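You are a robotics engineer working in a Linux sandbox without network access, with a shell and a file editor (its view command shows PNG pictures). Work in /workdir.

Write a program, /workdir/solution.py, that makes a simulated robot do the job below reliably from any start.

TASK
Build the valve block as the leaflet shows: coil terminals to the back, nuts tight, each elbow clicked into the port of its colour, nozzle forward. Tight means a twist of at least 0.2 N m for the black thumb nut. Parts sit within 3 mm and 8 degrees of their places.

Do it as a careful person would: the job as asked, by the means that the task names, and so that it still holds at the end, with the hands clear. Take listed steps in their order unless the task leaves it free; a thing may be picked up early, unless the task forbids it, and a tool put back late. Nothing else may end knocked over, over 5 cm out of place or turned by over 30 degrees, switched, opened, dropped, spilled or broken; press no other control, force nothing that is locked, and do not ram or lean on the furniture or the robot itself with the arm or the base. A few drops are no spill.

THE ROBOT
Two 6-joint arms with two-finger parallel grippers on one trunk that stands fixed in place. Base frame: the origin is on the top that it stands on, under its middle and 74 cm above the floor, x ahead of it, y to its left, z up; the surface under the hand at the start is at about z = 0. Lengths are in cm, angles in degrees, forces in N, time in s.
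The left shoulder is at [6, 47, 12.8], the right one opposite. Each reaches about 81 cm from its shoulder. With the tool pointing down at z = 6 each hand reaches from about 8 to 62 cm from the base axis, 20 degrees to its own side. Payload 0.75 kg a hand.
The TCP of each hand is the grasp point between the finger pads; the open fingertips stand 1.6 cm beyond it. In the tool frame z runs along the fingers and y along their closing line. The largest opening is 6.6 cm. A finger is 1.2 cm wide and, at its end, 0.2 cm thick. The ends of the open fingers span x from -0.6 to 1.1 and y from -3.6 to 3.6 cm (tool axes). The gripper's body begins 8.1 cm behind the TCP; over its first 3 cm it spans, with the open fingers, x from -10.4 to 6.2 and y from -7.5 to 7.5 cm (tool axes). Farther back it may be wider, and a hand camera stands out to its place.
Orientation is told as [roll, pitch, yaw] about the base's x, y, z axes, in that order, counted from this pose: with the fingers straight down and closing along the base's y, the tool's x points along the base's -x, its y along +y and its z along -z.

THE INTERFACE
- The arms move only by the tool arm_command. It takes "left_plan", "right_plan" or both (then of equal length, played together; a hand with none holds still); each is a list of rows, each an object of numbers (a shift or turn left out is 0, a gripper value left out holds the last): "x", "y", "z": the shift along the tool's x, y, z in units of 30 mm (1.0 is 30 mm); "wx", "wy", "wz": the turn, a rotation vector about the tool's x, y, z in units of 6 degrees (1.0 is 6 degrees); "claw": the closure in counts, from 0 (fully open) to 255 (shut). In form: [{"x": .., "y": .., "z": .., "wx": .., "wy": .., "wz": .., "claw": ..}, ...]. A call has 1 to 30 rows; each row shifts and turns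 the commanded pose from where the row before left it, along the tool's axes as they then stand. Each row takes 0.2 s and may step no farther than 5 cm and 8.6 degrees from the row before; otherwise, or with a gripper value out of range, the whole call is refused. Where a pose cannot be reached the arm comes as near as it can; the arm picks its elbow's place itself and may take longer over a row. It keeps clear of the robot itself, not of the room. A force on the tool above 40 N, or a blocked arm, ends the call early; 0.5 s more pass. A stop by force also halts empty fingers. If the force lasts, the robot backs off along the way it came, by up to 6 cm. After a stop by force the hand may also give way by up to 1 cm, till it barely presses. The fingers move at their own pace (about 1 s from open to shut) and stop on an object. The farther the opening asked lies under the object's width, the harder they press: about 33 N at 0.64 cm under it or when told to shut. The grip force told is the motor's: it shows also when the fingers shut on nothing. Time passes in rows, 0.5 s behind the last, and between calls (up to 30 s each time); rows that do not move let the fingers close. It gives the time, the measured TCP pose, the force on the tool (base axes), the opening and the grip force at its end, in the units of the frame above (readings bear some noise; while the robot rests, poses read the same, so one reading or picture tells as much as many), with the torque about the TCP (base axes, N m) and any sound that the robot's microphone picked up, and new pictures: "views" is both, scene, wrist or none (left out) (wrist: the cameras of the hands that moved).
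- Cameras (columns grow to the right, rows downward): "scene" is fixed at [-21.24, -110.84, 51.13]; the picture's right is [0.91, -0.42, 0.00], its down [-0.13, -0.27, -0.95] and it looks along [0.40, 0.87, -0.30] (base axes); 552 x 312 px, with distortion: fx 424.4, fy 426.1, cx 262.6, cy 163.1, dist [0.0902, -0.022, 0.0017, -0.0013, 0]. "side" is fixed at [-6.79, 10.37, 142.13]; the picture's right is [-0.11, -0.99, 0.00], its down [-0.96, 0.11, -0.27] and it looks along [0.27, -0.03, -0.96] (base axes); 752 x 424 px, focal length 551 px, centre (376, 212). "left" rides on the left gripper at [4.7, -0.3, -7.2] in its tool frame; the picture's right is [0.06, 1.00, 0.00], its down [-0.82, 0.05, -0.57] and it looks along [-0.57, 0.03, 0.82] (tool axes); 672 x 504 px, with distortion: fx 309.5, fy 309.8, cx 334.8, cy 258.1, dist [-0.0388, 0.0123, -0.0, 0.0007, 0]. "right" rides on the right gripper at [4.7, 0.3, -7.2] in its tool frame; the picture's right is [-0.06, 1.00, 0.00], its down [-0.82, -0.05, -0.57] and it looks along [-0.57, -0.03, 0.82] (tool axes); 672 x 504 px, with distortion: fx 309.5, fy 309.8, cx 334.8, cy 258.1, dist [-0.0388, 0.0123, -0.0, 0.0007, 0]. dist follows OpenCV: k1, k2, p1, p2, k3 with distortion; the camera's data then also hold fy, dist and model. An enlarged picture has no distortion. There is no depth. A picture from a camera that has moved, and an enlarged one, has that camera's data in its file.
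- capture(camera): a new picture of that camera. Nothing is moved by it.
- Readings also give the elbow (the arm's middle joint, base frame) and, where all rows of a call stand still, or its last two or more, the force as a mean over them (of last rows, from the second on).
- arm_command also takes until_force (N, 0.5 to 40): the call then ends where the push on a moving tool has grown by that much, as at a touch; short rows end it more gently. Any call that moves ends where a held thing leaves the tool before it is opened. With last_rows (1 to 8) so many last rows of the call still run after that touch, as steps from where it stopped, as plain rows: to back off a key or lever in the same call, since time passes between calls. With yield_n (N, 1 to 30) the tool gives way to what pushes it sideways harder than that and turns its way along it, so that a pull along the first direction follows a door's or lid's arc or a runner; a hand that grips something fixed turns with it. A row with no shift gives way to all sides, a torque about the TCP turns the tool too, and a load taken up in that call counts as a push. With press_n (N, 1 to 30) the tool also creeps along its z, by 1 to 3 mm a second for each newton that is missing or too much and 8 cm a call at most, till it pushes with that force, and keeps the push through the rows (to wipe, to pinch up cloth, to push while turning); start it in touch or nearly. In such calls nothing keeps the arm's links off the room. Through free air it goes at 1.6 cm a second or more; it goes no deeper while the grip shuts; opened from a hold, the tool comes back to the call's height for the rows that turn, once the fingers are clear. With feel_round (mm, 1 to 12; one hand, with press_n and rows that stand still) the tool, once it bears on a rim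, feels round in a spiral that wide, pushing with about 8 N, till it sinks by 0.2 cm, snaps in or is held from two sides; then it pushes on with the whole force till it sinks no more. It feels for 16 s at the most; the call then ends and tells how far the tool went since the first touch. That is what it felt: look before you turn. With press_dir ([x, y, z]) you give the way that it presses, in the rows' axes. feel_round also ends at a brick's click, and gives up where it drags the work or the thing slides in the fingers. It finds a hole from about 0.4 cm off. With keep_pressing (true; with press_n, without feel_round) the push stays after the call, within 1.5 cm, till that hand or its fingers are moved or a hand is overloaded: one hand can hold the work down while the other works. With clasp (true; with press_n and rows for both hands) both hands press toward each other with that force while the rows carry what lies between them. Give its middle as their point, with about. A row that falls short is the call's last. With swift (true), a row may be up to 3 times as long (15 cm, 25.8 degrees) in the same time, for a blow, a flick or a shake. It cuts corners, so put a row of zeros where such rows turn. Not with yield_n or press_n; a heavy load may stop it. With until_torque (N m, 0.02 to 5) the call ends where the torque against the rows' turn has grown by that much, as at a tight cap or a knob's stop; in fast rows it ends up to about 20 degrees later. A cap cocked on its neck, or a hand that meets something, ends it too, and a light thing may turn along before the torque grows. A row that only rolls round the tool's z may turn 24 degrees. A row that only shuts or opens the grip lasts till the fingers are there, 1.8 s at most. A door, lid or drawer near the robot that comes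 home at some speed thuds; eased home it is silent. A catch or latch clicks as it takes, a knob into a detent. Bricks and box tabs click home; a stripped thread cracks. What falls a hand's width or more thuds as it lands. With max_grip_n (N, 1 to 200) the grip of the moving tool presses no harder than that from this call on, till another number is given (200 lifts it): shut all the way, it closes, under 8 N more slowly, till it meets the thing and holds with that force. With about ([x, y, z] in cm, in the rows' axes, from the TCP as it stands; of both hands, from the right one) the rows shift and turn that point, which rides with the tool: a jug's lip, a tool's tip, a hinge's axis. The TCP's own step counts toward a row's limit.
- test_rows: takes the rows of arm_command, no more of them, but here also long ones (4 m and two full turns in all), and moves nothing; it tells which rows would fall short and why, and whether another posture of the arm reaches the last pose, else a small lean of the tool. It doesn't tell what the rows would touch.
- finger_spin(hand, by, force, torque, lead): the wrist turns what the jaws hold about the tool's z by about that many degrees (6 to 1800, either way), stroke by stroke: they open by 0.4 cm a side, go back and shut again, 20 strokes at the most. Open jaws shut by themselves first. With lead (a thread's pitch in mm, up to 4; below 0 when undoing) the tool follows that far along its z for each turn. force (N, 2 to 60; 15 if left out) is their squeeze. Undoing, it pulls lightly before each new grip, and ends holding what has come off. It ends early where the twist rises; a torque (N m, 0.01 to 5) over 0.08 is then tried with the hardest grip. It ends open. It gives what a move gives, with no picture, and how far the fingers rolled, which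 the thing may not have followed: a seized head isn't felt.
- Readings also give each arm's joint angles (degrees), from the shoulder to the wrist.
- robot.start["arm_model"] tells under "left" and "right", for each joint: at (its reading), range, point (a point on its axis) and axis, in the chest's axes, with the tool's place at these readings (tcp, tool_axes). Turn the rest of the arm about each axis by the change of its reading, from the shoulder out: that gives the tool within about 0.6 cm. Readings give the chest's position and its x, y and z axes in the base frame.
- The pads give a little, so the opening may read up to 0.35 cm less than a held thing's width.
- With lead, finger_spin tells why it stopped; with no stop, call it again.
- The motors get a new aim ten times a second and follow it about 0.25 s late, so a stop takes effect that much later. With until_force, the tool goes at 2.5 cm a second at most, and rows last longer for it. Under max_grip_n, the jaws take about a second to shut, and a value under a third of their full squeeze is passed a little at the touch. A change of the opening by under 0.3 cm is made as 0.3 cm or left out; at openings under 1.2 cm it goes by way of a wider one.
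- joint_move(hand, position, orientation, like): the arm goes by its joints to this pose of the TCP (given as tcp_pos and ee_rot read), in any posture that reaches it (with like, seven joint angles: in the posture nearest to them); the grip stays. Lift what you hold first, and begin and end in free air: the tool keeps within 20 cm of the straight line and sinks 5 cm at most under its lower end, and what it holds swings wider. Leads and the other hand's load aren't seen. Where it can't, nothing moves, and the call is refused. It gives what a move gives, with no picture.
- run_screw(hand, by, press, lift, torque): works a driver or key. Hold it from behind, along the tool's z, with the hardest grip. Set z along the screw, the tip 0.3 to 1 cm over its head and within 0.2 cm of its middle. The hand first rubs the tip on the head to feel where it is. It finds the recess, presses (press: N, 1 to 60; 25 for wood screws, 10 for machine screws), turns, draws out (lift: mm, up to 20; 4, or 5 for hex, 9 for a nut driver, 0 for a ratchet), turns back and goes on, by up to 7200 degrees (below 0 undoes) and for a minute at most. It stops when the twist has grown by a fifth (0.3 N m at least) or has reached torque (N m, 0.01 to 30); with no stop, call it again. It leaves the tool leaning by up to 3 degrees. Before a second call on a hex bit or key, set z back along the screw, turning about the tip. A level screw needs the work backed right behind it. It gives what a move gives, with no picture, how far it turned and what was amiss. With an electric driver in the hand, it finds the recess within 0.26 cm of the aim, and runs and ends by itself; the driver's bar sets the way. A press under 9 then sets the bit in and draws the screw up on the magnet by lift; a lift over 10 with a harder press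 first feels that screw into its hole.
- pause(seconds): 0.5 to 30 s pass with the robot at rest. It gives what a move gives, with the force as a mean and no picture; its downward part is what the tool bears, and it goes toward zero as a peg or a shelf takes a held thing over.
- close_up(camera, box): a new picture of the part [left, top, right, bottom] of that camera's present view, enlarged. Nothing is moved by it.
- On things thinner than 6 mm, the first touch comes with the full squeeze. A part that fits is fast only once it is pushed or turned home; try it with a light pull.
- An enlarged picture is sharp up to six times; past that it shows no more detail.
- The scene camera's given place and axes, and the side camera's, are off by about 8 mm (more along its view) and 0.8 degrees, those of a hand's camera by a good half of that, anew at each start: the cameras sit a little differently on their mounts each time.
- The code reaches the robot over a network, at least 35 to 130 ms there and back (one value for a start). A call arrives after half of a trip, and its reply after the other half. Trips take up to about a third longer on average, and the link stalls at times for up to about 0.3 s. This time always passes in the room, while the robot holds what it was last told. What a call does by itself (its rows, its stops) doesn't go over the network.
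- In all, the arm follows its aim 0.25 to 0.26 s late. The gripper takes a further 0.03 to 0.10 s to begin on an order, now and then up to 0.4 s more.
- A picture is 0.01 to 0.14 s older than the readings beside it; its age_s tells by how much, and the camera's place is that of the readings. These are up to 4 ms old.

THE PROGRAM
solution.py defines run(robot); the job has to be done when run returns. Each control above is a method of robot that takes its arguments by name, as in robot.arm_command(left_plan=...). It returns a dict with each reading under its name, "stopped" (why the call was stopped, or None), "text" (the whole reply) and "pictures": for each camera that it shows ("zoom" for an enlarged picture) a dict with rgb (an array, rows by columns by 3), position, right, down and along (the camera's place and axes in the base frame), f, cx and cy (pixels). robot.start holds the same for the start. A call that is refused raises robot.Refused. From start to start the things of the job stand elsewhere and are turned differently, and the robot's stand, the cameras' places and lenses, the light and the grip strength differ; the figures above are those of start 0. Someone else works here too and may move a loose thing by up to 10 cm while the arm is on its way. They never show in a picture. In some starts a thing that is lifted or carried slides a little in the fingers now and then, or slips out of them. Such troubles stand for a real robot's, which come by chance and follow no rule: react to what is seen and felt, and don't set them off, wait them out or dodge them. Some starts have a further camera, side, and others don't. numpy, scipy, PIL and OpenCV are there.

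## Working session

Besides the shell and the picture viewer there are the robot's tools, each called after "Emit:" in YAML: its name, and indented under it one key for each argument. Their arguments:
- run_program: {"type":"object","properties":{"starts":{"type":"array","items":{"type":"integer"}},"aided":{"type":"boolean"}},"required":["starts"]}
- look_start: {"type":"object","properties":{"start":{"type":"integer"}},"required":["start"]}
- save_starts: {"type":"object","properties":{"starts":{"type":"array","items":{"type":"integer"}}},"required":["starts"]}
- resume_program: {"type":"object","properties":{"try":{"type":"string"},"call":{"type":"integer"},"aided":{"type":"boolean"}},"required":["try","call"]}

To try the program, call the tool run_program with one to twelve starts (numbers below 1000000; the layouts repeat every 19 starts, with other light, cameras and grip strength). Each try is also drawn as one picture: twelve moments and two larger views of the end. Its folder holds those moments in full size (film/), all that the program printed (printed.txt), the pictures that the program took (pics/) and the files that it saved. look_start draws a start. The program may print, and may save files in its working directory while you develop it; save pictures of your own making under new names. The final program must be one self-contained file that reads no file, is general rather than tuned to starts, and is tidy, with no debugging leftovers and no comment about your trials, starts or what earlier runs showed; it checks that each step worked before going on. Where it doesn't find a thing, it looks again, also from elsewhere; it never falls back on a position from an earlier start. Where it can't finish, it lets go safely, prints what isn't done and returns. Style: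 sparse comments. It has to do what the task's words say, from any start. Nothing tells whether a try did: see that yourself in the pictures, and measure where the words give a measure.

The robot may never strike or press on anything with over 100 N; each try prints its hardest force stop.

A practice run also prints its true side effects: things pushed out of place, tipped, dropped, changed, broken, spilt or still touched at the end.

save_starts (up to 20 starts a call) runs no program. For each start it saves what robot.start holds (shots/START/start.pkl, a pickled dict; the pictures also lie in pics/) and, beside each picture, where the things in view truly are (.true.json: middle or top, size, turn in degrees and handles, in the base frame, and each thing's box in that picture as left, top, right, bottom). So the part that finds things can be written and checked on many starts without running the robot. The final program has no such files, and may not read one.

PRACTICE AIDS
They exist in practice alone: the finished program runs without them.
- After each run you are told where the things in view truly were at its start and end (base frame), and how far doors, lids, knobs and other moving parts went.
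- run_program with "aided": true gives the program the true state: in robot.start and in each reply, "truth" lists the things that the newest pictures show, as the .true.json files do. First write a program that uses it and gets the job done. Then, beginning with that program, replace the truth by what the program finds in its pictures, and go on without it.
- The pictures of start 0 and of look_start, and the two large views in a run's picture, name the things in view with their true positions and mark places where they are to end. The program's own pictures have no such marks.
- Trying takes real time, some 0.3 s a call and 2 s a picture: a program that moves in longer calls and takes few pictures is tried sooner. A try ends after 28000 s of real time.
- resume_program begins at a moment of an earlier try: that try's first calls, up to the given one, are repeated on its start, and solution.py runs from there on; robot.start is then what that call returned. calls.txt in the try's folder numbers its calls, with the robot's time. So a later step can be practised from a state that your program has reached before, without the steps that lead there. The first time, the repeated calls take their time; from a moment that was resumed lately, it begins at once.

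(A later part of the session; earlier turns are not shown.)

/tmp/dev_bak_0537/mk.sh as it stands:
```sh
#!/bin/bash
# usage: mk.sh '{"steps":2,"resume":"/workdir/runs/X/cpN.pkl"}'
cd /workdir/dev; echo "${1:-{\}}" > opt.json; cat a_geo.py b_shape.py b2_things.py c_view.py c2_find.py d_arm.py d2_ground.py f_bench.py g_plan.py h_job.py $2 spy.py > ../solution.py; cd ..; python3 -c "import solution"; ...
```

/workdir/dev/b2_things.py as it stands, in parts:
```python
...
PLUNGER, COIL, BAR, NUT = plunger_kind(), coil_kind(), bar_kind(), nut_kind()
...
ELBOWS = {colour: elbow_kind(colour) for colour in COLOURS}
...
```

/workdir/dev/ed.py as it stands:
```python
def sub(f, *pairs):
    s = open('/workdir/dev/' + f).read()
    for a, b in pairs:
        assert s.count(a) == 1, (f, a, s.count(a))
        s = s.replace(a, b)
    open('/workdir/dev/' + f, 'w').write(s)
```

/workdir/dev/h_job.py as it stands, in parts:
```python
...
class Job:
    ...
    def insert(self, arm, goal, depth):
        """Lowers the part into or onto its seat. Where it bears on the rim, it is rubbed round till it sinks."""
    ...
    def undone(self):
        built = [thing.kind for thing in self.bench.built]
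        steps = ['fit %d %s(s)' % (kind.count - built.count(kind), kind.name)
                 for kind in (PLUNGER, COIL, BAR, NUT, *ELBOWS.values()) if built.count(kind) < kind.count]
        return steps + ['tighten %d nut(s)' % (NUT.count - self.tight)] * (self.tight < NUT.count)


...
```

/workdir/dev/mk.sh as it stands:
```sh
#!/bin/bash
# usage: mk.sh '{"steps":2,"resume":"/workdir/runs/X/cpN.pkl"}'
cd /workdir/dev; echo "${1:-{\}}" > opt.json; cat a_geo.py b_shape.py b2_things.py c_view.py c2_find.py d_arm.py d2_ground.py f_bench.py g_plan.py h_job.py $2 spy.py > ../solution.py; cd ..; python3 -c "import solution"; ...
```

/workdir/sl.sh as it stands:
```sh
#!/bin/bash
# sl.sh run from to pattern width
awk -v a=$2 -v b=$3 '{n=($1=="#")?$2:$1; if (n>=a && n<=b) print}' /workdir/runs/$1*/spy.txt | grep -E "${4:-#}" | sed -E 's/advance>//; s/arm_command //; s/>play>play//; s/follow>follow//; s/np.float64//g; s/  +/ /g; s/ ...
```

```bash
cd /workdir/dev; cat > /tmp/e.py <<'EOF'
from ed import sub
sub('h_job.py',
("""        steps = ['fit %d %s(s)' % (kind.count - built.count(kind), kind.name)
                 for kind in (PLUNGER, COIL, BAR, NUT, *ELBOWS.values()) if built.count(kind) < kind.count]
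        return steps + ['tighten %d nut(s)' % (NUT.count - self.tight)] * (self.tight < NUT.count)
""", """        steps = [('fitting the ' + kind.name, built.count(kind), kind.count)
                 for kind in (PLUNGER, COIL, BAR, NUT, *ELBOWS.values())]
        steps.insert(4, ('tightening the nut', self.tight, NUT.count))
        return ['%s (%d of %d done)' % step for step in steps if step[1] < step[2]]
"""))
EOF
PYTHONPATH=. python3 /tmp/e.py; ./mk.sh '{}'
```

```text
(no output)
```

Emit:
run_program:
  starts: [24,30,31,32,34,35,37,38,39,40]

```text
start 24: the program ran to its end; ended at 1275 s after 852 calls; force stops 0; side effects: none; picture: runs/047_start24/film.png
truly, at the start (base frame, cm): valve plunger middle [39.8, 38.0, 1.4], turned 118.0 degrees; valve coil middle [17.7, 13.8, 1.4], turned 175.0 degrees; valve plunger middle [33.0, 18.8, 1.4], turned 83.0 degrees; valve coil middle [23.0, 20.9, 1.4], turned -107.0 degrees; valve plunger middle [44.3, 31.6, 1.4], turned 67.0 degrees; valve coil middle [13.0, 22.7, 1.4], turned -112.0 degrees; valve plunger middle [26.6, 26.7, 1.4], turned -78.0 degrees; valve coil middle [19.7, 35.5, 1.4], turned -82.0 degrees; clamp bar middle [35.2, 5.3, 0.5], turned -86.0 degrees; red hose elbow middle [38.7, -36.3, 0.8], turned 170.0 degrees; yellow hose elbow middle [42.9, -22.6, 0.8], turned 72.0 degrees; green hose elbow middle [32.5, -12.1, 1.0], turned 90.0 degrees; blue hose elbow middle [28.4, -25.8, 0.8], turned -34.0 degrees; black thumb nut middle [9.6, -1.7, 0.8], turned 81.0 degrees; black thumb nut middle [13.2, -19.8, 0.8], turned 85.0 degrees; leaflet middle [50.2, 4.3, 13.3], turned -88.0 degrees
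truly, at the end (base frame, cm): valve coil middle [27.1, 3.1, 4.4], turned -90.0 degrees; valve plunger middle [26.9, 11.0, 4.4], turned 124.0 degrees; valve coil middle [27.1, 7.0, 4.4], turned -90.0 degrees; valve plunger middle [26.9, -1.0, 4.4], turned -11.0 degrees; valve coil middle [27.1, 11.0, 4.4], turned -89.0 degrees; valve plunger middle [26.9, 7.0, 4.4], turned -44.0 degrees; valve coil middle [27.1, -1.0, 4.4], turned -90.0 degrees; clamp bar middle [26.8, 5.0, 6.2], turned -90.0 degrees; red hose elbow middle [22.8, 11.0, 3.3], turned -90.0 degrees; yellow hose elbow middle [22.8, 7.0, 3.3], turned -90.0 degrees; green hose elbow middle [22.8, 3.0, 3.3], turned -90.0 degrees; blue hose elbow middle [22.8, -1.0, 3.3], turned -90.0 degrees; black thumb nut middle [26.9, -4.6, 7.5], turned 97.0 degrees; black thumb nut middle [26.9, 14.6, 7.4], turned -166.0 degrees; hex bolt middle [46.5, -46.7, 0.9], turned -89.0 degrees; air fitting middle [43.2, 57.2, 1.2], turned -94.0 degrees
The valve block is built.
852 calls; 1 events: 143 gone

start 30: the program ran to its end; ended at 1353 s after 849 calls; force stops 0; side effects: none; picture: runs/047_start30/film.png
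truly, at the start (base frame, cm): valve coil middle [32.8, 16.5, 1.4], turned -161.0 degrees; valve plunger middle [23.9, 20.2, 1.4], turned -64.0 degrees; valve coil middle [32.2, 22.2, 1.4], turned -75.0 degrees; valve plunger middle [11.1, 15.8, 1.4], turned -144.0 degrees; valve coil middle [18.7, 17.0, 1.4], turned -76.0 degrees; valve plunger middle [17.4, 11.7, 1.4], turned 18.0 degrees; valve coil middle [22.9, 28.5, 1.4], turned -31.0 degrees; clamp bar middle [18.1, -6.4, 0.5], turned -86.0 degrees; red hose elbow middle [27.1, -29.5, 0.8], turned 86.0 degrees; yellow hose elbow middle [35.9, -47.6, 0.8], turned 169.0 degrees; green hose elbow middle [48.3, -38.1, 0.8], turned 111.0 degrees; blue hose elbow middle [31.5, -17.6, 0.8], turned 78.0 degrees; black thumb nut middle [47.3, -27.0, 0.8], turned -124.0 degrees; black thumb nut middle [20.2, -42.9, 0.8], turned -84.0 degrees; leaflet middle [48.3, 11.1, 13.3], turned -94.0 degrees; air manifold middle [31.4, 0.0, 4.6], turned -90.0 degrees
truly, at the end (base frame, cm): valve coil middle [32.1, 6.0, 4.4], turned -90.0 degrees; valve coil middle [32.1, 2.0, 4.4], turned -89.0 degrees; valve coil middle [32.1, -2.0, 4.4], turned -90.0 degrees; valve coil middle [32.1, -6.0, 4.4], turned -92.0 degrees; clamp bar middle [31.8, 0.0, 6.2], turned -90.0 degrees; red hose elbow middle [27.8, 6.0, 3.3], turned -90.0 degrees; yellow hose elbow middle [27.8, 2.0, 3.3], turned -90.0 degrees; green hose elbow middle [27.8, -2.0, 3.3], turned -91.0 degrees; blue hose elbow middle [27.8, -6.0, 3.3], turned -90.0 degrees; black thumb nut middle [31.9, 9.6, 7.4], turned 153.0 degrees; black thumb nut middle [31.9, -9.6, 7.5], turned -121.0 degrees; air fitting middle [48.2, 52.2, 1.2], turned -94.0 degrees; hex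 bolt middle [51.5, -51.7, 0.9], turned -89.0 degrees; leaflet middle [48.3, 11.1, 13.3], turned -94.0 degrees; hex bolt middle [56.0, -51.6, 0.9], turned -89.0 degrees; parts bin middle [55.0, -55.0, 4.3], turned -88.0 degrees
The valve block is built.
849 calls; 0 events:

start 31: the program ran to its end; ended at 1386 s after 896 calls; force stops 0; side effects: none; picture: runs/047_start31/film.png
truly, at the start (base frame, cm): valve plunger middle [29.1, 14.9, 1.4], turned -174.0 degrees; valve coil middle [35.5, 22.7, 1.4], turned -91.0 degrees; valve plunger middle [42.1, 38.4, 1.4], turned -35.0 degrees; valve coil middle [36.4, 28.0, 1.4], turned -83.0 degrees; valve plunger middle [26.1, -1.2, 1.4], turned -63.0 degrees; valve coil middle [19.9, 18.1, 1.4], turned -13.0 degrees; valve plunger middle [19.8, 22.3, 1.4], turned -57.0 degrees; valve coil middle [29.4, 31.1, 1.4], turned -64.0 degrees; clamp bar middle [49.7, 5.1, 0.5], turned 88.0 degrees; red hose elbow middle [60.9, -20.1, 0.8], turned 148.0 degrees; yellow hose elbow middle [53.2, -18.0, 0.8], turned -28.0 degrees; green hose elbow middle [54.7, -31.6, 0.8], turned -46.0 degrees; blue hose elbow middle [60.9, -30.6, 0.8], turned 100.0 degrees; black thumb nut middle [28.6, -15.9, 0.8], turned 71.0 degrees; black thumb nut middle [35.1, -20.3, 0.8], turned -163.0 degrees; air manifold middle [41.4, 0.0, 4.6], turned -90.0 degrees
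truly, at the end (base frame, cm): valve coil middle [42.2, -2.0, 4.4], turned -93.0 degrees; valve coil middle [42.2, -6.0, 4.4], turned -90.0 degrees; valve coil middle [42.2, 2.0, 4.4], turned -90.0 degrees; valve coil middle [42.2, 6.0, 4.4], turned -90.0 degrees; clamp bar middle [41.9, 0.0, 6.2], turned -90.0 degrees; red hose elbow middle [37.8, 6.0, 3.3], turned -90.0 degrees; yellow hose elbow middle [37.8, 2.0, 3.3], turned -90.0 degrees; green hose elbow middle [37.8, -2.0, 3.3], turned -90.0 degrees; blue hose elbow middle [37.8, -6.0, 3.3], turned -90.0 degrees; black thumb nut middle [41.9, -9.6, 7.5], turned 51.0 degrees; black thumb nut middle [41.9, 9.6, 7.4], turned 6.0 degrees
The valve block is built.
896 calls; 1 events: 640 gone

start 32: the program ran to its end; ended at 1381 s after 843 calls; force stops 0; side effects: none; picture: runs/047_start32/film.png
truly, at the start (base frame, cm): valve plunger middle [33.6, 23.0, 1.4], turned -9.0 degrees; valve coil middle [50.4, 6.9, 1.4], turned 153.0 degrees; valve plunger middle [35.6, 30.2, 1.4], turned -109.0 degrees; valve coil middle [20.8, 29.8, 1.4], turned -65.0 degrees; valve plunger middle [28.4, 17.8, 1.4], turned 58.0 degrees; valve coil middle [22.1, 19.1, 1.4], turned -130.0 degrees; valve plunger middle [26.9, 9.4, 1.4], turned 103.0 degrees; valve coil middle [28.8, 37.9, 1.4], turned -91.0 degrees; clamp bar middle [32.1, 0.9, 0.5], turned -96.0 degrees; red hose elbow middle [32.0, -33.7, 0.8], turned 83.0 degrees; yellow hose elbow middle [58.5, -39.9, 0.8], turned -7.0 degrees; green hose elbow middle [48.0, -38.2, 0.8], turned -28.0 degrees; blue hose elbow middle [24.4, -15.8, 0.8], turned 7.0 degrees; black thumb nut middle [30.4, -22.8, 0.8], turned 110.0 degrees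; black thumb nut middle [50.4, -5.5, 0.8], turned -9.0 degrees; air manifold middle [41.4, 0.0, 4.6], turned -90.0 degrees
truly, at the end (base frame, cm): valve coil middle [42.2, 6.0, 4.4], turned -90.0 degrees; valve coil middle [42.1, 2.0, 4.4], turned -89.0 degrees; valve coil middle [42.2, -6.0, 4.4], turned -89.0 degrees; valve coil middle [42.1, -2.0, 4.4], turned -90.0 degrees; clamp bar middle [41.9, 0.0, 6.2], turned -90.0 degrees; red hose elbow middle [37.8, 6.0, 3.3], turned -90.0 degrees; yellow hose elbow middle [37.8, 2.0, 3.3], turned -90.0 degrees; green hose elbow middle [37.8, -2.0, 3.3], turned -90.0 degrees; blue hose elbow middle [37.8, -6.0, 3.3], turned -90.0 degrees; black thumb nut middle [41.9, 9.6, 7.4], turned -69.0 degrees; black thumb nut middle [41.9, -9.6, 7.5], turned 175.0 degrees
The valve block is built.
843 calls; 0 events:

start 34: the program ran to its end; ended at 1443 s after 941 calls; force stops 0; side effects: none; picture: runs/047_start34/film.png
truly, at the start (base frame, cm): valve plunger middle [17.6, 27.1, 1.4], turned -7.0 degrees; valve coil middle [35.4, 9.6, 1.4], turned 160.0 degrees; valve plunger middle [27.6, 33.4, 1.4], turned 138.0 degrees; valve coil middle [35.5, 15.4, 1.4], turned 8.0 degrees; valve plunger middle [28.0, 44.8, 1.4], turned 132.0 degrees; valve coil middle [28.4, 20.8, 1.4], turned 4.0 degrees; valve coil middle [26.4, 28.2, 1.4], turned 143.0 degrees; clamp bar middle [12.0, 10.3, 0.5], turned -92.0 degrees; red hose elbow middle [36.6, -20.4, 0.8], turned 35.0 degrees; yellow hose elbow middle [34.2, -3.7, 0.8], turned -54.0 degrees; green hose elbow middle [35.1, -10.9, 0.8], turned 96.0 degrees; blue hose elbow middle [38.1, -29.8, 0.8], turned -120.0 degrees; black thumb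 nut middle [9.9, -6.8, 0.8], turned 139.0 degrees; black thumb nut middle [19.7, -12.4, 0.8], turned 163.0 degrees; leaflet middle [50.6, 5.2, 13.3], turned -91.0 degrees; air manifold middle [26.4, 5.0, 4.6], turned -90.0 degrees
truly, at the end (base frame, cm): valve coil middle [27.1, 11.0, 4.4], turned -90.0 degrees; valve coil middle [27.1, 3.0, 4.4], turned -89.0 degrees; valve plunger middle [26.9, 3.0, 4.4], turned 134.0 degrees; valve coil middle [27.2, -1.1, 4.4], turned -90.0 degrees; valve coil middle [27.1, 7.0, 4.4], turned -89.0 degrees; clamp bar middle [26.8, 4.9, 6.2], turned -90.0 degrees; red hose elbow middle [22.8, 11.0, 3.3], turned -90.0 degrees; yellow hose elbow middle [22.8, 7.0, 3.3], turned -90.0 degrees; green hose elbow middle [22.8, 3.0, 3.3], turned -90.0 degrees; blue hose elbow middle [22.8, -1.0, 3.3], turned -90.0 degrees; black thumb nut middle [26.9, -4.6, 7.5], turned 131.0 degrees; black thumb nut middle [26.9, 14.6, 7.4], turned 64.0 degrees; hex bolt middle [46.5, -46.7, 0.9], turned -89.0 degrees; air fitting middle [43.2, 57.2, 1.2], turned -94.0 degrees; parts bin middle [50.0, -50.0, 4.3], turned -88.0 degrees; hex bolt middle [51.0, -46.6, 0.9], turned -89.0 degrees
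The valve block is built.
941 calls; 3 events: 187 gone; 371 bar is not where it was; 374 gone

start 35: the program ran to its end; ended at 1261 s after 806 calls; force stops 0; side effects: none; picture: runs/047_start35/film.png
truly, at the start (base frame, cm): valve plunger middle [37.0, 40.2, 1.4], turned -171.0 degrees; valve coil middle [46.0, 17.4, 1.4], turned -151.0 degrees; valve plunger middle [44.6, 1.7, 1.4], turned 127.0 degrees; valve coil middle [47.4, 33.7, 1.4], turned -107.0 degrees; valve plunger middle [39.9, 36.0, 1.4], turned -128.0 degrees; valve coil middle [26.6, 31.0, 1.4], turned 82.0 degrees; valve plunger middle [28.1, 23.6, 1.4], turned -89.0 degrees; valve coil middle [27.9, 41.3, 1.4], turned 174.0 degrees; clamp bar middle [24.4, 4.2, 0.5], turned -113.0 degrees; red hose elbow middle [54.5, -32.9, 0.8], turned -141.0 degrees; yellow hose elbow middle [35.1, -12.3, 0.8], turned 112.0 degrees; green hose elbow middle [41.7, -29.1, 2.2], turned -90.0 degrees; blue hose elbow middle [41.7, -20.3, 2.2], turned -90.0 degrees; black thumb nut middle [28.7, -17.3, 0.8], turned 112.0 degrees; black thumb nut middle [21.7, -29.4, 0.8], turned 15.0 degrees; air manifold middle [36.4, 5.0, 4.6], turned -90.0 degrees
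truly, at the end (base frame, cm): valve coil middle [37.1, 7.0, 4.4], turned -90.0 degrees; valve coil middle [37.1, -1.0, 4.4], turned -92.0 degrees; valve coil middle [37.1, 11.0, 4.4], turned -90.0 degrees; valve coil middle [37.1, 3.0, 4.4], turned -90.0 degrees; clamp bar middle [36.9, 5.0, 6.2], turned -90.0 degrees; red hose elbow middle [32.8, 11.0, 3.3], turned -90.0 degrees; yellow hose elbow middle [32.8, 7.0, 3.3], turned -90.0 degrees; green hose elbow middle [32.8, 3.0, 3.3], turned -90.0 degrees; blue hose elbow middle [32.8, -1.0, 3.3], turned -90.0 degrees; black thumb nut middle [36.9, -4.6, 7.5], turned 85.0 degrees; black thumb nut middle [36.9, 14.6, 7.4], turned -67.0 degrees; hex bolt middle [56.5, -46.7, 0.9], turned -89.0 degrees; air manifold middle [36.4, 5.0, 4.6], turned -90.0 degrees; air fitting middle [53.2, 57.2, 1.2], turned -94.0 degrees
The valve block is built.
806 calls; 1 events: 756 gone

start 37: the program ran to its end; ended at 1519 s after 941 calls; force stops 0; side effects: none; picture: runs/047_start37/film.png
truly, at the start (base frame, cm): valve plunger middle [10.5, 20.3, 1.4], turned -61.0 degrees; valve coil middle [19.5, 21.9, 1.4], turned 44.0 degrees; valve plunger middle [28.7, 11.3, 1.4], turned 133.0 degrees; valve coil middle [39.7, 27.6, 1.4], turned -136.0 degrees; valve plunger middle [23.5, 35.2, 1.4], turned 153.0 degrees; valve coil middle [4.5, 12.2, 1.4], turned -140.0 degrees; valve plunger middle [29.5, -6.3, 1.4], turned -28.0 degrees; valve coil middle [12.2, 31.6, 1.4], turned -138.0 degrees; clamp bar middle [8.0, -5.1, 0.5], turned -87.0 degrees; red hose elbow middle [26.2, -17.4, 1.3], turned 163.0 degrees; yellow hose elbow middle [29.4, -11.8, 0.8], turned 5.0 degrees; green hose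 elbow middle [35.8, -26.0, 0.8], turned 5.0 degrees; blue hose elbow middle [20.9, -24.2, 0.8], turned -69.0 degrees; black thumb nut middle [13.7, -0.8, 0.8], turned 53.0 degrees; black thumb nut middle [12.2, -28.9, 0.8], turned 102.0 degrees; leaflet middle [44.5, 1.2, 13.3], turned -89.0 degrees
truly, at the end (base frame, cm): valve plunger middle [21.9, 6.0, 4.4], turned -27.0 degrees; valve coil middle [22.1, 6.0, 4.4], turned -90.0 degrees; valve plunger middle [21.9, -2.0, 4.4], turned -118.0 degrees; valve coil middle [22.2, -1.9, 4.4], turned -89.0 degrees; valve plunger middle [21.9, 2.0, 4.4], turned 146.0 degrees; valve coil middle [22.2, -6.0, 4.4], turned -90.0 degrees; valve plunger middle [21.9, -6.0, 4.4], turned -119.0 degrees; valve coil middle [22.2, 2.0, 4.4], turned -89.0 degrees; clamp bar middle [21.9, 0.0, 6.2], turned -90.0 degrees; red hose elbow middle [17.8, 6.0, 3.3], turned -90.0 degrees; yellow hose elbow middle [17.8, 2.0, 3.3], turned -90.0 degrees; green hose elbow middle [17.8, -2.0, 3.3], turned -90.0 degrees; blue hose elbow middle [17.8, -6.0, 3.3], turned -90.0 degrees; black thumb nut middle [21.9, -9.6, 7.5], turned 86.0 degrees; black thumb nut middle [21.9, 9.6, 7.4], turned -160.0 degrees; hex bolt middle [41.5, -51.7, 0.9], turned -89.0 degrees
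The valve block is built.
941 calls; 1 events: 424 gone

start 38: the program ran to its end; ended at 1761 s after 1254 calls; force stops 0; side effects: none; picture: runs/047_start38/film.png
truly, at the start (base frame, cm): valve plunger middle [29.2, 14.9, 1.4], turned 38.0 degrees; valve coil middle [49.2, -6.2, 1.4], turned -152.0 degrees; valve plunger middle [48.5, 14.1, 1.4], turned -91.0 degrees; valve coil middle [55.4, 30.0, 1.4], turned 125.0 degrees; valve plunger middle [29.8, 37.2, 1.4], turned -23.0 degrees; valve coil middle [35.8, 22.6, 1.4], turned -157.0 degrees; valve plunger middle [17.1, 24.6, 1.4], turned 27.0 degrees; valve coil middle [38.7, 38.6, 1.4], turned -12.0 degrees; clamp bar middle [30.1, -8.4, 0.5], turned -101.0 degrees; red hose elbow middle [62.5, -23.8, 0.8], turned 105.0 degrees; yellow hose elbow middle [57.6, -23.6, 0.8], turned 4.0 degrees; green hose elbow middle [49.3, -12.8, 0.8], turned -136.0 degrees; blue hose elbow middle [53.6, -31.9, 0.8], turned -179.0 degrees; black thumb nut middle [49.4, 7.1, 0.8], turned -166.0 degrees; black thumb nut middle [40.1, -23.9, 0.8], turned -166.0 degrees; air manifold middle [41.4, 0.0, 4.6], turned -90.0 degrees
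truly, at the end (base frame, cm): valve plunger middle [41.9, -2.1, 4.4], turned 34.0 degrees; valve coil middle [42.1, -2.0, 4.4], turned -93.0 degrees; valve plunger middle [41.9, -6.1, 4.4], turned -101.0 degrees; valve coil middle [42.2, 5.9, 4.4], turned -90.0 degrees; valve plunger middle [41.9, 1.9, 4.4], turned -11.0 degrees; valve coil middle [42.2, -6.0, 4.4], turned -90.0 degrees; valve plunger middle [41.9, 6.0, 4.4], turned 81.0 degrees; valve coil middle [42.2, 2.0, 4.4], turned -91.0 degrees; clamp bar middle [38.8, 0.0, 3.5], turned -90.0 degrees; red hose elbow middle [62.5, -23.8, 0.8], turned 105.0 degrees; yellow hose elbow middle [57.6, -23.6, 0.8], turned 4.0 degrees; green hose elbow middle [49.3, -12.8, 0.8], turned -136.0 degrees; blue hose elbow middle [53.6, -31.9, 0.8], turned -179.0 degrees; black thumb nut middle [49.4, 7.1, 0.8], turned -166.0 degrees; black thumb nut middle [40.1, -23.9, 0.8], turned -166.0 degrees
Not done: fitting the bar (0 of 1 done), fitting the nut (0 of 2 done), tightening the nut (0 of 2 done), fitting the red elbow (0 of 1 done), fitting the yellow elbow (0 of 1 done), fitting the green elbow (0 of 1 done), fitting the blue elbow (0 of 1 done). Reason: gave up on the bar: no bar is in sight.
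1254 calls; 13 events: 442 left arm did not get to its pose; 532 no bar is in sight; 612 no bar is in sight; 692 no bar is in sight; 772 no bar is in sight; 1252 NOT DONE gave up on bar: no bar is in si

start 39: the program ran to its end; ended at 1288 s after 803 calls; force stops 0; side effects: none; picture: runs/047_start39/film.png
truly, at the start (base frame, cm): valve plunger middle [26.5, 33.8, 1.4], turned -108.0 degrees; valve coil middle [25.3, 18.4, 1.4], turned -55.0 degrees; valve plunger middle [30.5, 39.3, 1.4], turned 126.0 degrees; valve coil middle [31.3, 15.9, 1.4], turned -78.0 degrees; valve plunger middle [15.7, 8.2, 1.4], turned 39.0 degrees; valve coil middle [23.6, 27.7, 1.4], turned 110.0 degrees; valve plunger middle [21.3, 22.9, 1.4], turned 137.0 degrees; valve coil middle [12.1, 33.2, 1.4], turned 133.0 degrees; clamp bar middle [21.4, -1.9, 0.5], turned -97.0 degrees; red hose elbow middle [50.0, -24.5, 0.8], turned -163.0 degrees; yellow hose elbow middle [28.2, -18.5, 0.8], turned 64.0 degrees; green hose elbow middle [29.3, -39.4, 0.8], turned 141.0 degrees; blue hose elbow middle [46.0, -31.2, 0.8], turned 111.0 degrees; black thumb nut middle [31.2, -26.2, 0.8], turned -132.0 degrees; black thumb nut middle [23.0, -22.1, 0.8], turned -179.0 degrees; air manifold middle [31.4, 0.0, 4.6], turned -90.0 degrees
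truly, at the end (base frame, cm): valve plunger middle [31.9, -2.0, 4.4], turned -103.0 degrees; valve coil middle [32.1, 2.0, 4.4], turned -93.0 degrees; valve plunger middle [31.9, -6.0, 4.4], turned 100.0 degrees; valve coil middle [32.1, -2.0, 4.4], turned -90.0 degrees; valve plunger middle [31.9, 6.0, 4.4], turned 110.0 degrees; valve coil middle [32.2, -6.0, 4.4], turned -90.0 degrees; valve plunger middle [31.9, 2.0, 4.4], turned 171.0 degrees; valve coil middle [32.1, 6.0, 4.4], turned -90.0 degrees; clamp bar middle [31.9, 0.1, 6.2], turned -90.0 degrees; red hose elbow middle [27.8, 6.0, 3.3], turned -90.0 degrees; yellow hose elbow middle [27.8, 2.0, 3.3], turned -90.0 degrees; green hose elbow middle [27.8, -2.0, 3.3], turned -90.0 degrees; blue hose elbow middle [27.8, -6.0, 3.3], turned -89.0 degrees; black thumb nut middle [31.9, 9.6, 7.4], turned 151.0 degrees; black thumb nut middle [31.9, -9.6, 7.5], turned 145.0 degrees; hex bolt middle [51.5, -51.7, 0.9], turned -89.0 degrees
The valve block is built.
803 calls; 0 events:

start 40: the program ran to its end; ended at 1445 s after 937 calls; force stops 0; side effects: none; picture: runs/047_start40/film.png
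truly, at the start (base frame, cm): valve plunger middle [24.6, 10.4, 1.4], turned 168.0 degrees; valve coil middle [34.9, -11.0, 1.4], turned -54.0 degrees; valve plunger middle [20.2, 16.3, 1.4], turned 32.0 degrees; valve coil middle [9.2, 16.4, 1.4], turned -28.0 degrees; valve plunger middle [49.2, 13.2, 1.4], turned 25.0 degrees; valve coil middle [21.9, 5.6, 1.4], turned -63.0 degrees; valve plunger middle [13.7, 12.9, 1.4], turned -172.0 degrees; valve coil middle [18.2, 32.0, 1.4], turned -63.0 degrees; clamp bar middle [15.5, -14.6, 0.5], turned -103.0 degrees; red hose elbow middle [29.2, -55.3, 0.8], turned -174.0 degrees; yellow hose elbow middle [34.5, -20.7, 0.8], turned 69.0 degrees; green hose elbow middle [20.4, -52.2, 0.8], turned 118.0 degrees; blue hose elbow middle [41.4, -37.6, 0.8], turned 42.0 degrees; black thumb nut middle [2.1, -11.4, 0.8], turned 26.0 degrees; black thumb nut middle [21.8, -32.4, 0.8], turned 87.0 degrees; air manifold middle [26.3, -10.0, 4.6], turned -90.0 degrees
truly, at the end (base frame, cm): valve coil middle [27.2, -16.1, 4.4], turned -92.0 degrees; valve coil middle [27.1, -8.0, 4.4], turned -90.0 degrees; valve coil middle [27.2, -12.1, 4.4], turned -90.0 degrees; valve coil middle [27.2, -4.1, 4.4], turned -90.0 degrees; clamp bar middle [26.9, -10.0, 6.2], turned -90.0 degrees; red hose elbow middle [22.8, -4.0, 3.3], turned -90.0 degrees; yellow hose elbow middle [22.8, -8.0, 3.3], turned -90.0 degrees; green hose elbow middle [22.8, -12.0, 3.3], turned -90.0 degrees; blue hose elbow middle [22.8, -16.0, 3.3], turned -90.0 degrees; black thumb nut middle [26.9, -0.4, 7.4], turned -112.0 degrees; black thumb nut middle [26.9, -19.6, 7.5], turned 84.0 degrees; air fitting middle [43.2, 42.2, 1.2], turned -94.0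 degrees; parts bin middle [50.0, 45.0, 4.3], turned -92.0 degrees; air fitting middle [49.2, 48.2, 1.2], turned -95.0 degrees; air manifold middle [26.4, -10.0, 4.6], turned -90.0 degrees; air fitting middle [54.9, 41.6, 1.2], turned -91.0 degrees
The valve block is built.
937 calls; 4 events: 185 plunger is not where it was; 247 coil is not where it was put; 492 nut is not where it was; 496 gone
```

```bash
cd /workdir; ./sl.sh 047_start38 395 460 '.' 330
```

```text
395 575.4 build>fit_all>attempt>put>leave>release>move> {'left_plan': 4} [28.05, 4.03, 5.73] [1.4, 0.3, 56.1] [1.3, -1.3, -2.3] 4.14 
 # 395 released 4.14 [ 1.3 -1.3 -2.3]
396 None build>fit_all>attempt>put>leave>confirm>sight_left>look>look close_up {'camera': 'left'} 
 # 396 left coil 0.71 [0.14 0.34] [ 0.2 0.11 0.14 -0.19 -0.1 0.34 0.01] [0.71]
 # 396 === checkpoint coil
397 None build>fit_all>attempt>pick>use>park>travel>route test_rows {'left_plan': 9} every row is in reach
398 580.4 build>fit_all>attempt>pick>use>park>travel> {'left_plan': 20} [23.28, 37.64, 28.18] [-2.6, 0.4, -4.9] [2.1, -2.4, 2.0] 6.59 
399 None build>fit_all>attempt>pick>travel>route test_rows {'right_plan': 10} every row is in reach
400 585.8 build>fit_all>attempt>pick>travel> {'right_plan': 23} [27.35, 2.44, 5.36] [-2.1, -19.8, 59.6] [-2.2, -5.6, 0.0] 4.61 
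 # 400 pick right cost 2.23 tilt 20.0 width 2.8 4.6 True True
401 None build>fit_all>attempt>pick>look>look close_up {'camera': 'right'} 
 # 401 hover 0.67 [ 0.2 0.16 0.03 -0.12 0.34 0.24 -0. ]
402 587.3 build>fit_all>attempt>pick>move> {'right_plan': 3} [27.52, 3.81, 5.28] [-0.9, -20.1, 60.0] [-2.6, -5.5, -0.1] 4.61 
403 588.4 build>fit_all>attempt>pick>settle {'right_plan': 2} [27.81, 3.71, 5.1] [-1.6, -20.1, 59.6] [-2.9, -6.3, 0.4] 4.61 
404 590.0 build>fit_all>attempt>pick>move> {'right_plan': 5} [28.17, 4.36, 3.66] [-1.0, -20.4, 59.6] [-1.5, -4.7, 0.1] 4.61 
405 591.0 build>fit_all>attempt>pick>settle {'right_plan': 2} [28.14, 4.46, 3.67] [-0.8, -20.6, 59.5] [0.0, 1.5, 1.1] 4.61 
406 592.1 build>fit_all>attempt>pick>settle {'right_plan': 2} [27.89, 4.19, 3.34] [-0.6, -19.8, 59.5] [0.7, 2.0, 1.0] 4.61 
407 593.3 build>fit_all>attempt>pick>grip {'right_plan': 1} [28.0, 4.12, 3.34] [-0.9, -19.9, 59.5] [0.3, 2.1, 5.6] 2.74 
 # 407 gripped [ 0.08 0.13 0.07 -0.22 0.35 0.02] 2.74 2.8 [0.3 2.1 5.6]
408 595.8 build>fit_all>attempt>lift>move> {'right_plan': 5, 'until_force': 20} [27.86, 3.96, 5.75] [-0.7, -18.7, 59.5] [0.3, -0.1, -3.1] 2.74 
409 None build>fit_all>attempt>sight_load>look>look close_up {'camera': 'right'} 
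 # 409 in hand 0.66 [-0. 0. -0.03 -0.22 0.06 0. -0. ]
410 None build>fit_all>attempt>put>travel>route test_rows {'right_plan': 10} every row is in reach
411 600.5 build>fit_all>attempt>put>travel> {'right_plan': 18} [41.93, -5.71, 11.17] [0.4, -21.4, -2.1] [-2.8, -5.9, -1.3] 2.74 
 # 411 put final [41.82 -5.98 3.4 ] 2.3 0.0
412 None build>fit_all>attempt>put>sight_load>look>look close_up {'camera': 'right'} 
 # 412 in hand 0.63 [ 0.01 0. -0.02 -0.03 0.02 -0.01 -0. ]
413 None build>fit_all>attempt>put>thread>look>look capture {'camera': 'right'} 
 # 413 target 0.87 205 [ 0.03 -0.02 -0. 0.1 0.18 0.01 0. ]
414 602.6 build>fit_all>attempt>put>thread>insert>move> {'right_plan': 4} [42.01, -5.58, 10.18] [0.3, -21.3, -1.8] [-0.4, -1.5, 1.2] 2.74 
415 603.9 build>fit_all>attempt>put>thread>insert>nudge {'right_plan': 3} [41.94, -5.75, 9.42] [-0.1, -21.5, -1.2] [-0.8, 0.8, 1.9] 2.74 
416 605.1 build>fit_all>attempt>put>thread>insert>nudge {'right_plan': 3} [41.96, -5.71, 9.05] [-0.1, -21.5, -1.1] [0.1, 0.1, 2.5] 2.74 
417 606.3 build>fit_all>attempt>put>thread>insert>nudge {'right_plan': 3} [41.85, -5.78, 8.47] [-0.4, -21.4, -1.1] [-1.6, -2.1, 0.0] 2.74 
418 607.6 build>fit_all>attempt>put>thread>insert>nudge {'right_plan': 3} [41.88, -5.69, 7.37] [-0.3, -21.4, -1.2] [0.5, 0.0, 1.2] 2.74 
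419 608.8 build>fit_all>attempt>put>thread>insert>nudge {'right_plan': 3} [41.88, -5.69, 6.46] [-0.2, -21.4, -1.3] [-0.4, 1.6, 4.8] 2.74 
 # 419 INSERTED 0: 0.3 0.9 0.33 -0.9 F1; 0: -0.9 -0.1 0.20 -6.7 F-1; 0: 0.4 0.8 0.07 -17.7 F0; 0: 0.4 0.8 -0.04 -26.8 F4; -0.38
420 610.0 build>fit_all>attempt>put>leave>push {'right_plan': 3} [41.89, -5.69, 6.47] [-0.2, -21.5, -1.5] [-0.8, -1.1, 0.3] 2.74 
421 611.1 build>fit_all>attempt>put>leave>release>grip {'right_plan': 1} [41.92, -5.62, 6.5] [-0.2, -21.9, -1.4] [-0.2, -1.3, 3.6] 3.51 
422 612.5 build>fit_all>attempt>put>leave>release>move> {'right_plan': 4} [41.07, -5.97, 8.85] [-1.2, -21.2, -1.1] [0.5, 0.8, -3.2] 3.75 
 # 422 released 3.75 [ 0.5 0.8 -3.2]
423 None build>fit_all>attempt>put>leave>confirm>sight_left>look>look close_up {'camera': 'right'} 
 # 423 target 0.75 212 [ 0.02 -0.02 0.02 0.03 0.04 -0.12 -0. ]
 # 423 left coil 0.51 [-0.04 -0.22] [ 0.01 0. -0.04 -0.4 0.38 -0.22 0. ] [0.51 0.23]
 # 423 === checkpoint bar
424 None build>fit_all>attempt>next_part>inspect>view>travel>route test_rows {'right_plan': 9} every row is in reach
425 617.3 build>fit_all>attempt>next_part>inspect>view>travel> {'right_plan': 16} [30.91, -8.18, 9.9] [-1.9, 12.8, 18.9] [1.3, 0.1, 1.4] 6.59 
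426 None build>fit_all>attempt>next_part>inspect>view>look>look capture {'camera': 'right'} 
427 None build>fit_all>attempt>next_part>inspect>look>look close_up {'camera': 'right'} 
 # 427 inspect bar [30.04 -8.22 0.45] 0.81/0.82/0.0 0.41/0.11/0.0 0.16/0.07/0.0 0.15/0.06/0.0 0.13/0.02/0.0 [-0.01 -0.18 0.03 -0.15 -0.58 1.09 -0. ]
428 None build>fit_all>attempt>pick>use>park>travel>route test_rows {'right_plan': 9} every row is in reach
429 623.4 build>fit_all>attempt>pick>use>park>travel> {'right_plan': 18} [24.29, -38.88, 27.96] [-1.0, -1.1, -1.9] [2.1, 1.5, 2.3] 6.59 
430 None build>fit_all>attempt>pick>travel>route test_rows {'left_plan': 10} every row is in reach
431 629.6 build>fit_all>attempt>pick>travel> {'left_plan': 27} [30.67, -4.83, 4.31] [0.3, -5.4, -105.0] [-0.5, -1.2, 1.5] 3.21 
 # 431 pick left cost 3.05 tilt 5.07 width 2.2 3.2 True True
432 None build>fit_all>attempt>pick>look>look capture {'camera': 'left'} 
 # 432 hover 0.84 [-0.01 0.04 -0.03 0.25 -0.02 -0.02 0. ]
433 631.1 build>fit_all>attempt>pick>move> {'left_plan': 3} [30.61, -5.17, 2.91] [-0.6, -5.0, -104.9] [-4.6, 8.5, -0.7] 3.21 
434 632.2 build>fit_all>attempt>pick>settle {'left_plan': 2} [30.44, -5.29, 3.12] [-1.0, -5.3, -104.8] [2.6, -4.0, -0.4] 3.21 
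435 633.2 build>fit_all>attempt>pick>settle {'left_plan': 2} [30.45, -5.35, 3.24] [-0.9, -5.5, -104.9] [-1.0, 3.5, -2.1] 3.21 
436 634.9 build>fit_all>attempt>pick>move> {'left_plan': 5} [30.57, -5.77, 1.96] [0.1, -5.5, -104.8] [0.2, 0.1, 1.3] 3.21 
437 635.9 build>fit_all>attempt>pick>settle {'left_plan': 2} [30.5, -5.64, 1.58] [0.1, -5.4, -104.8] [1.5, -2.6, 4.6] 3.19 
438 636.9 build>fit_all>attempt>pick>grip {'left_plan': 1} [30.24, -5.58, 1.56] [-0.4, -5.2, -104.9] [0.8, -1.2, 5.1] 2.13 
 # 438 gripped [-0.1 0.1 0.1 -0.18 0.19 -0.1 ] 2.13 2.2 [ 0.8 -1.2 5.1]
439 639.3 build>fit_all>attempt>lift>move> {'left_plan': 4, 'until_force': 20} [30.12, -5.15, 2.93] [-1.0, -3.7, -104.9] [0.9, -1.3, -4.0] 2.11 
440 None build>fit_all>attempt>sight_load>look>look capture {'camera': 'left'} 
 # 440 in hand 0.77 [-0.03 0. -0.01 0.05 -0.5 -0.42 0. ]
441 None build>fit_all>attempt>put>travel>route test_rows {'left_plan': 10} every row is in reach
442 643.3 build>fit_all>attempt>put>travel> {'left_plan': 12} [41.87, 2.71, 11.62] [-1.5, -5.4, -94.7] [-1.3, 0.7, -0.1] 0.0 stopped in row 12 (left hand): the held thing left the tool
 # 442 TROUBLE the left arm did not get to its pose
443 644.7 build>fit_all>attempt>recover>release>grip {'left_plan': 1} [41.87, 2.71, 11.62] [-1.5, -5.4, -94.7] [-0.7, 1.1, 0.0] 3.6 
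444 646.4 build>fit_all>attempt>recover>release>move> {'left_plan': 5} [41.92, 2.91, 14.57] [-1.7, -5.3, -94.9] [-7.2, 7.2, -2.9] 3.6 
445 None build>fit_all>attempt>recover>view>use>park>travel>route test_rows {'left_plan': 9} every row is in reach
446 651.6 build>fit_all>attempt>recover>view>use>park>travel> {'left_plan': 22} [23.55, 38.2, 27.86] [-2.1, -0.3, -4.4] [2.0, -1.6, 2.1] 6.59 
447 None build>fit_all>attempt>recover>view>travel>route test_rows {'right_plan': 9} every row is in reach
448 657.2 build>fit_all>attempt>recover>view>travel> {'right_plan': 24} [30.29, -4.88, 18.06] [-2.8, 17.0, 96.9] [-3.9, -7.5, -2.3] 6.59 
449 None build>fit_all>attempt>recover>view>look>look capture {'camera': 'right'} 
450 None build>fit_all>attempt>recover>view>use>park>travel>route test_rows {'right_plan': 9} every row is in reach
451 663.3 build>fit_all>attempt>recover>view>use>park>travel> {'right_plan': 24} [24.4, -38.29, 27.77] [-0.8, -1.4, -2.1] [1.8, 1.4, 3.1] 6.59 
452 None build>fit_all>attempt>recover>view>travel>route test_rows {'left_plan': 9} every row is in reach
453 667.7 build>fit_all>attempt>recover>view>travel> {'left_plan': 18} [40.33, 7.49, 18.05] [-16.3, 15.1, 16.2] [-5.7, 5.4, -1.6] 6.59 
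454 None build>fit_all>attempt>recover>view>look>look capture {'camera': 'left'} 
 # 454 === checkpoint bar
455 None build>fit_all>attempt>next_part>survey>travel>route test_rows {'left_plan': 9} every row is in reach
456 672.0 build>fit_all>attempt>next_part>survey>travel> {'left_plan': 12} [20.2, 16.82, 27.71] [-0.2, 1.2, 4.9] [2.7, -4.0, 1.2] 6.59 
457 None build>fit_all>attempt>next_part>survey>look>look capture {'camera': 'left'} 
458 None build>fit_all>attempt>next_part>survey>travel>route test_rows {'left_plan': 9} every row is in reach
459 674.9 build>fit_all>attempt>next_part>survey>travel> {'left_plan': 10} [36.21, 25.04, 27.72] [-0.8, 1.8, 4.5] [-4.5, 2.0, -2.5] 6.59 
460 None build>fit_all>attempt>next_part>survey>look>look capture {'camera': 'left'} 
```

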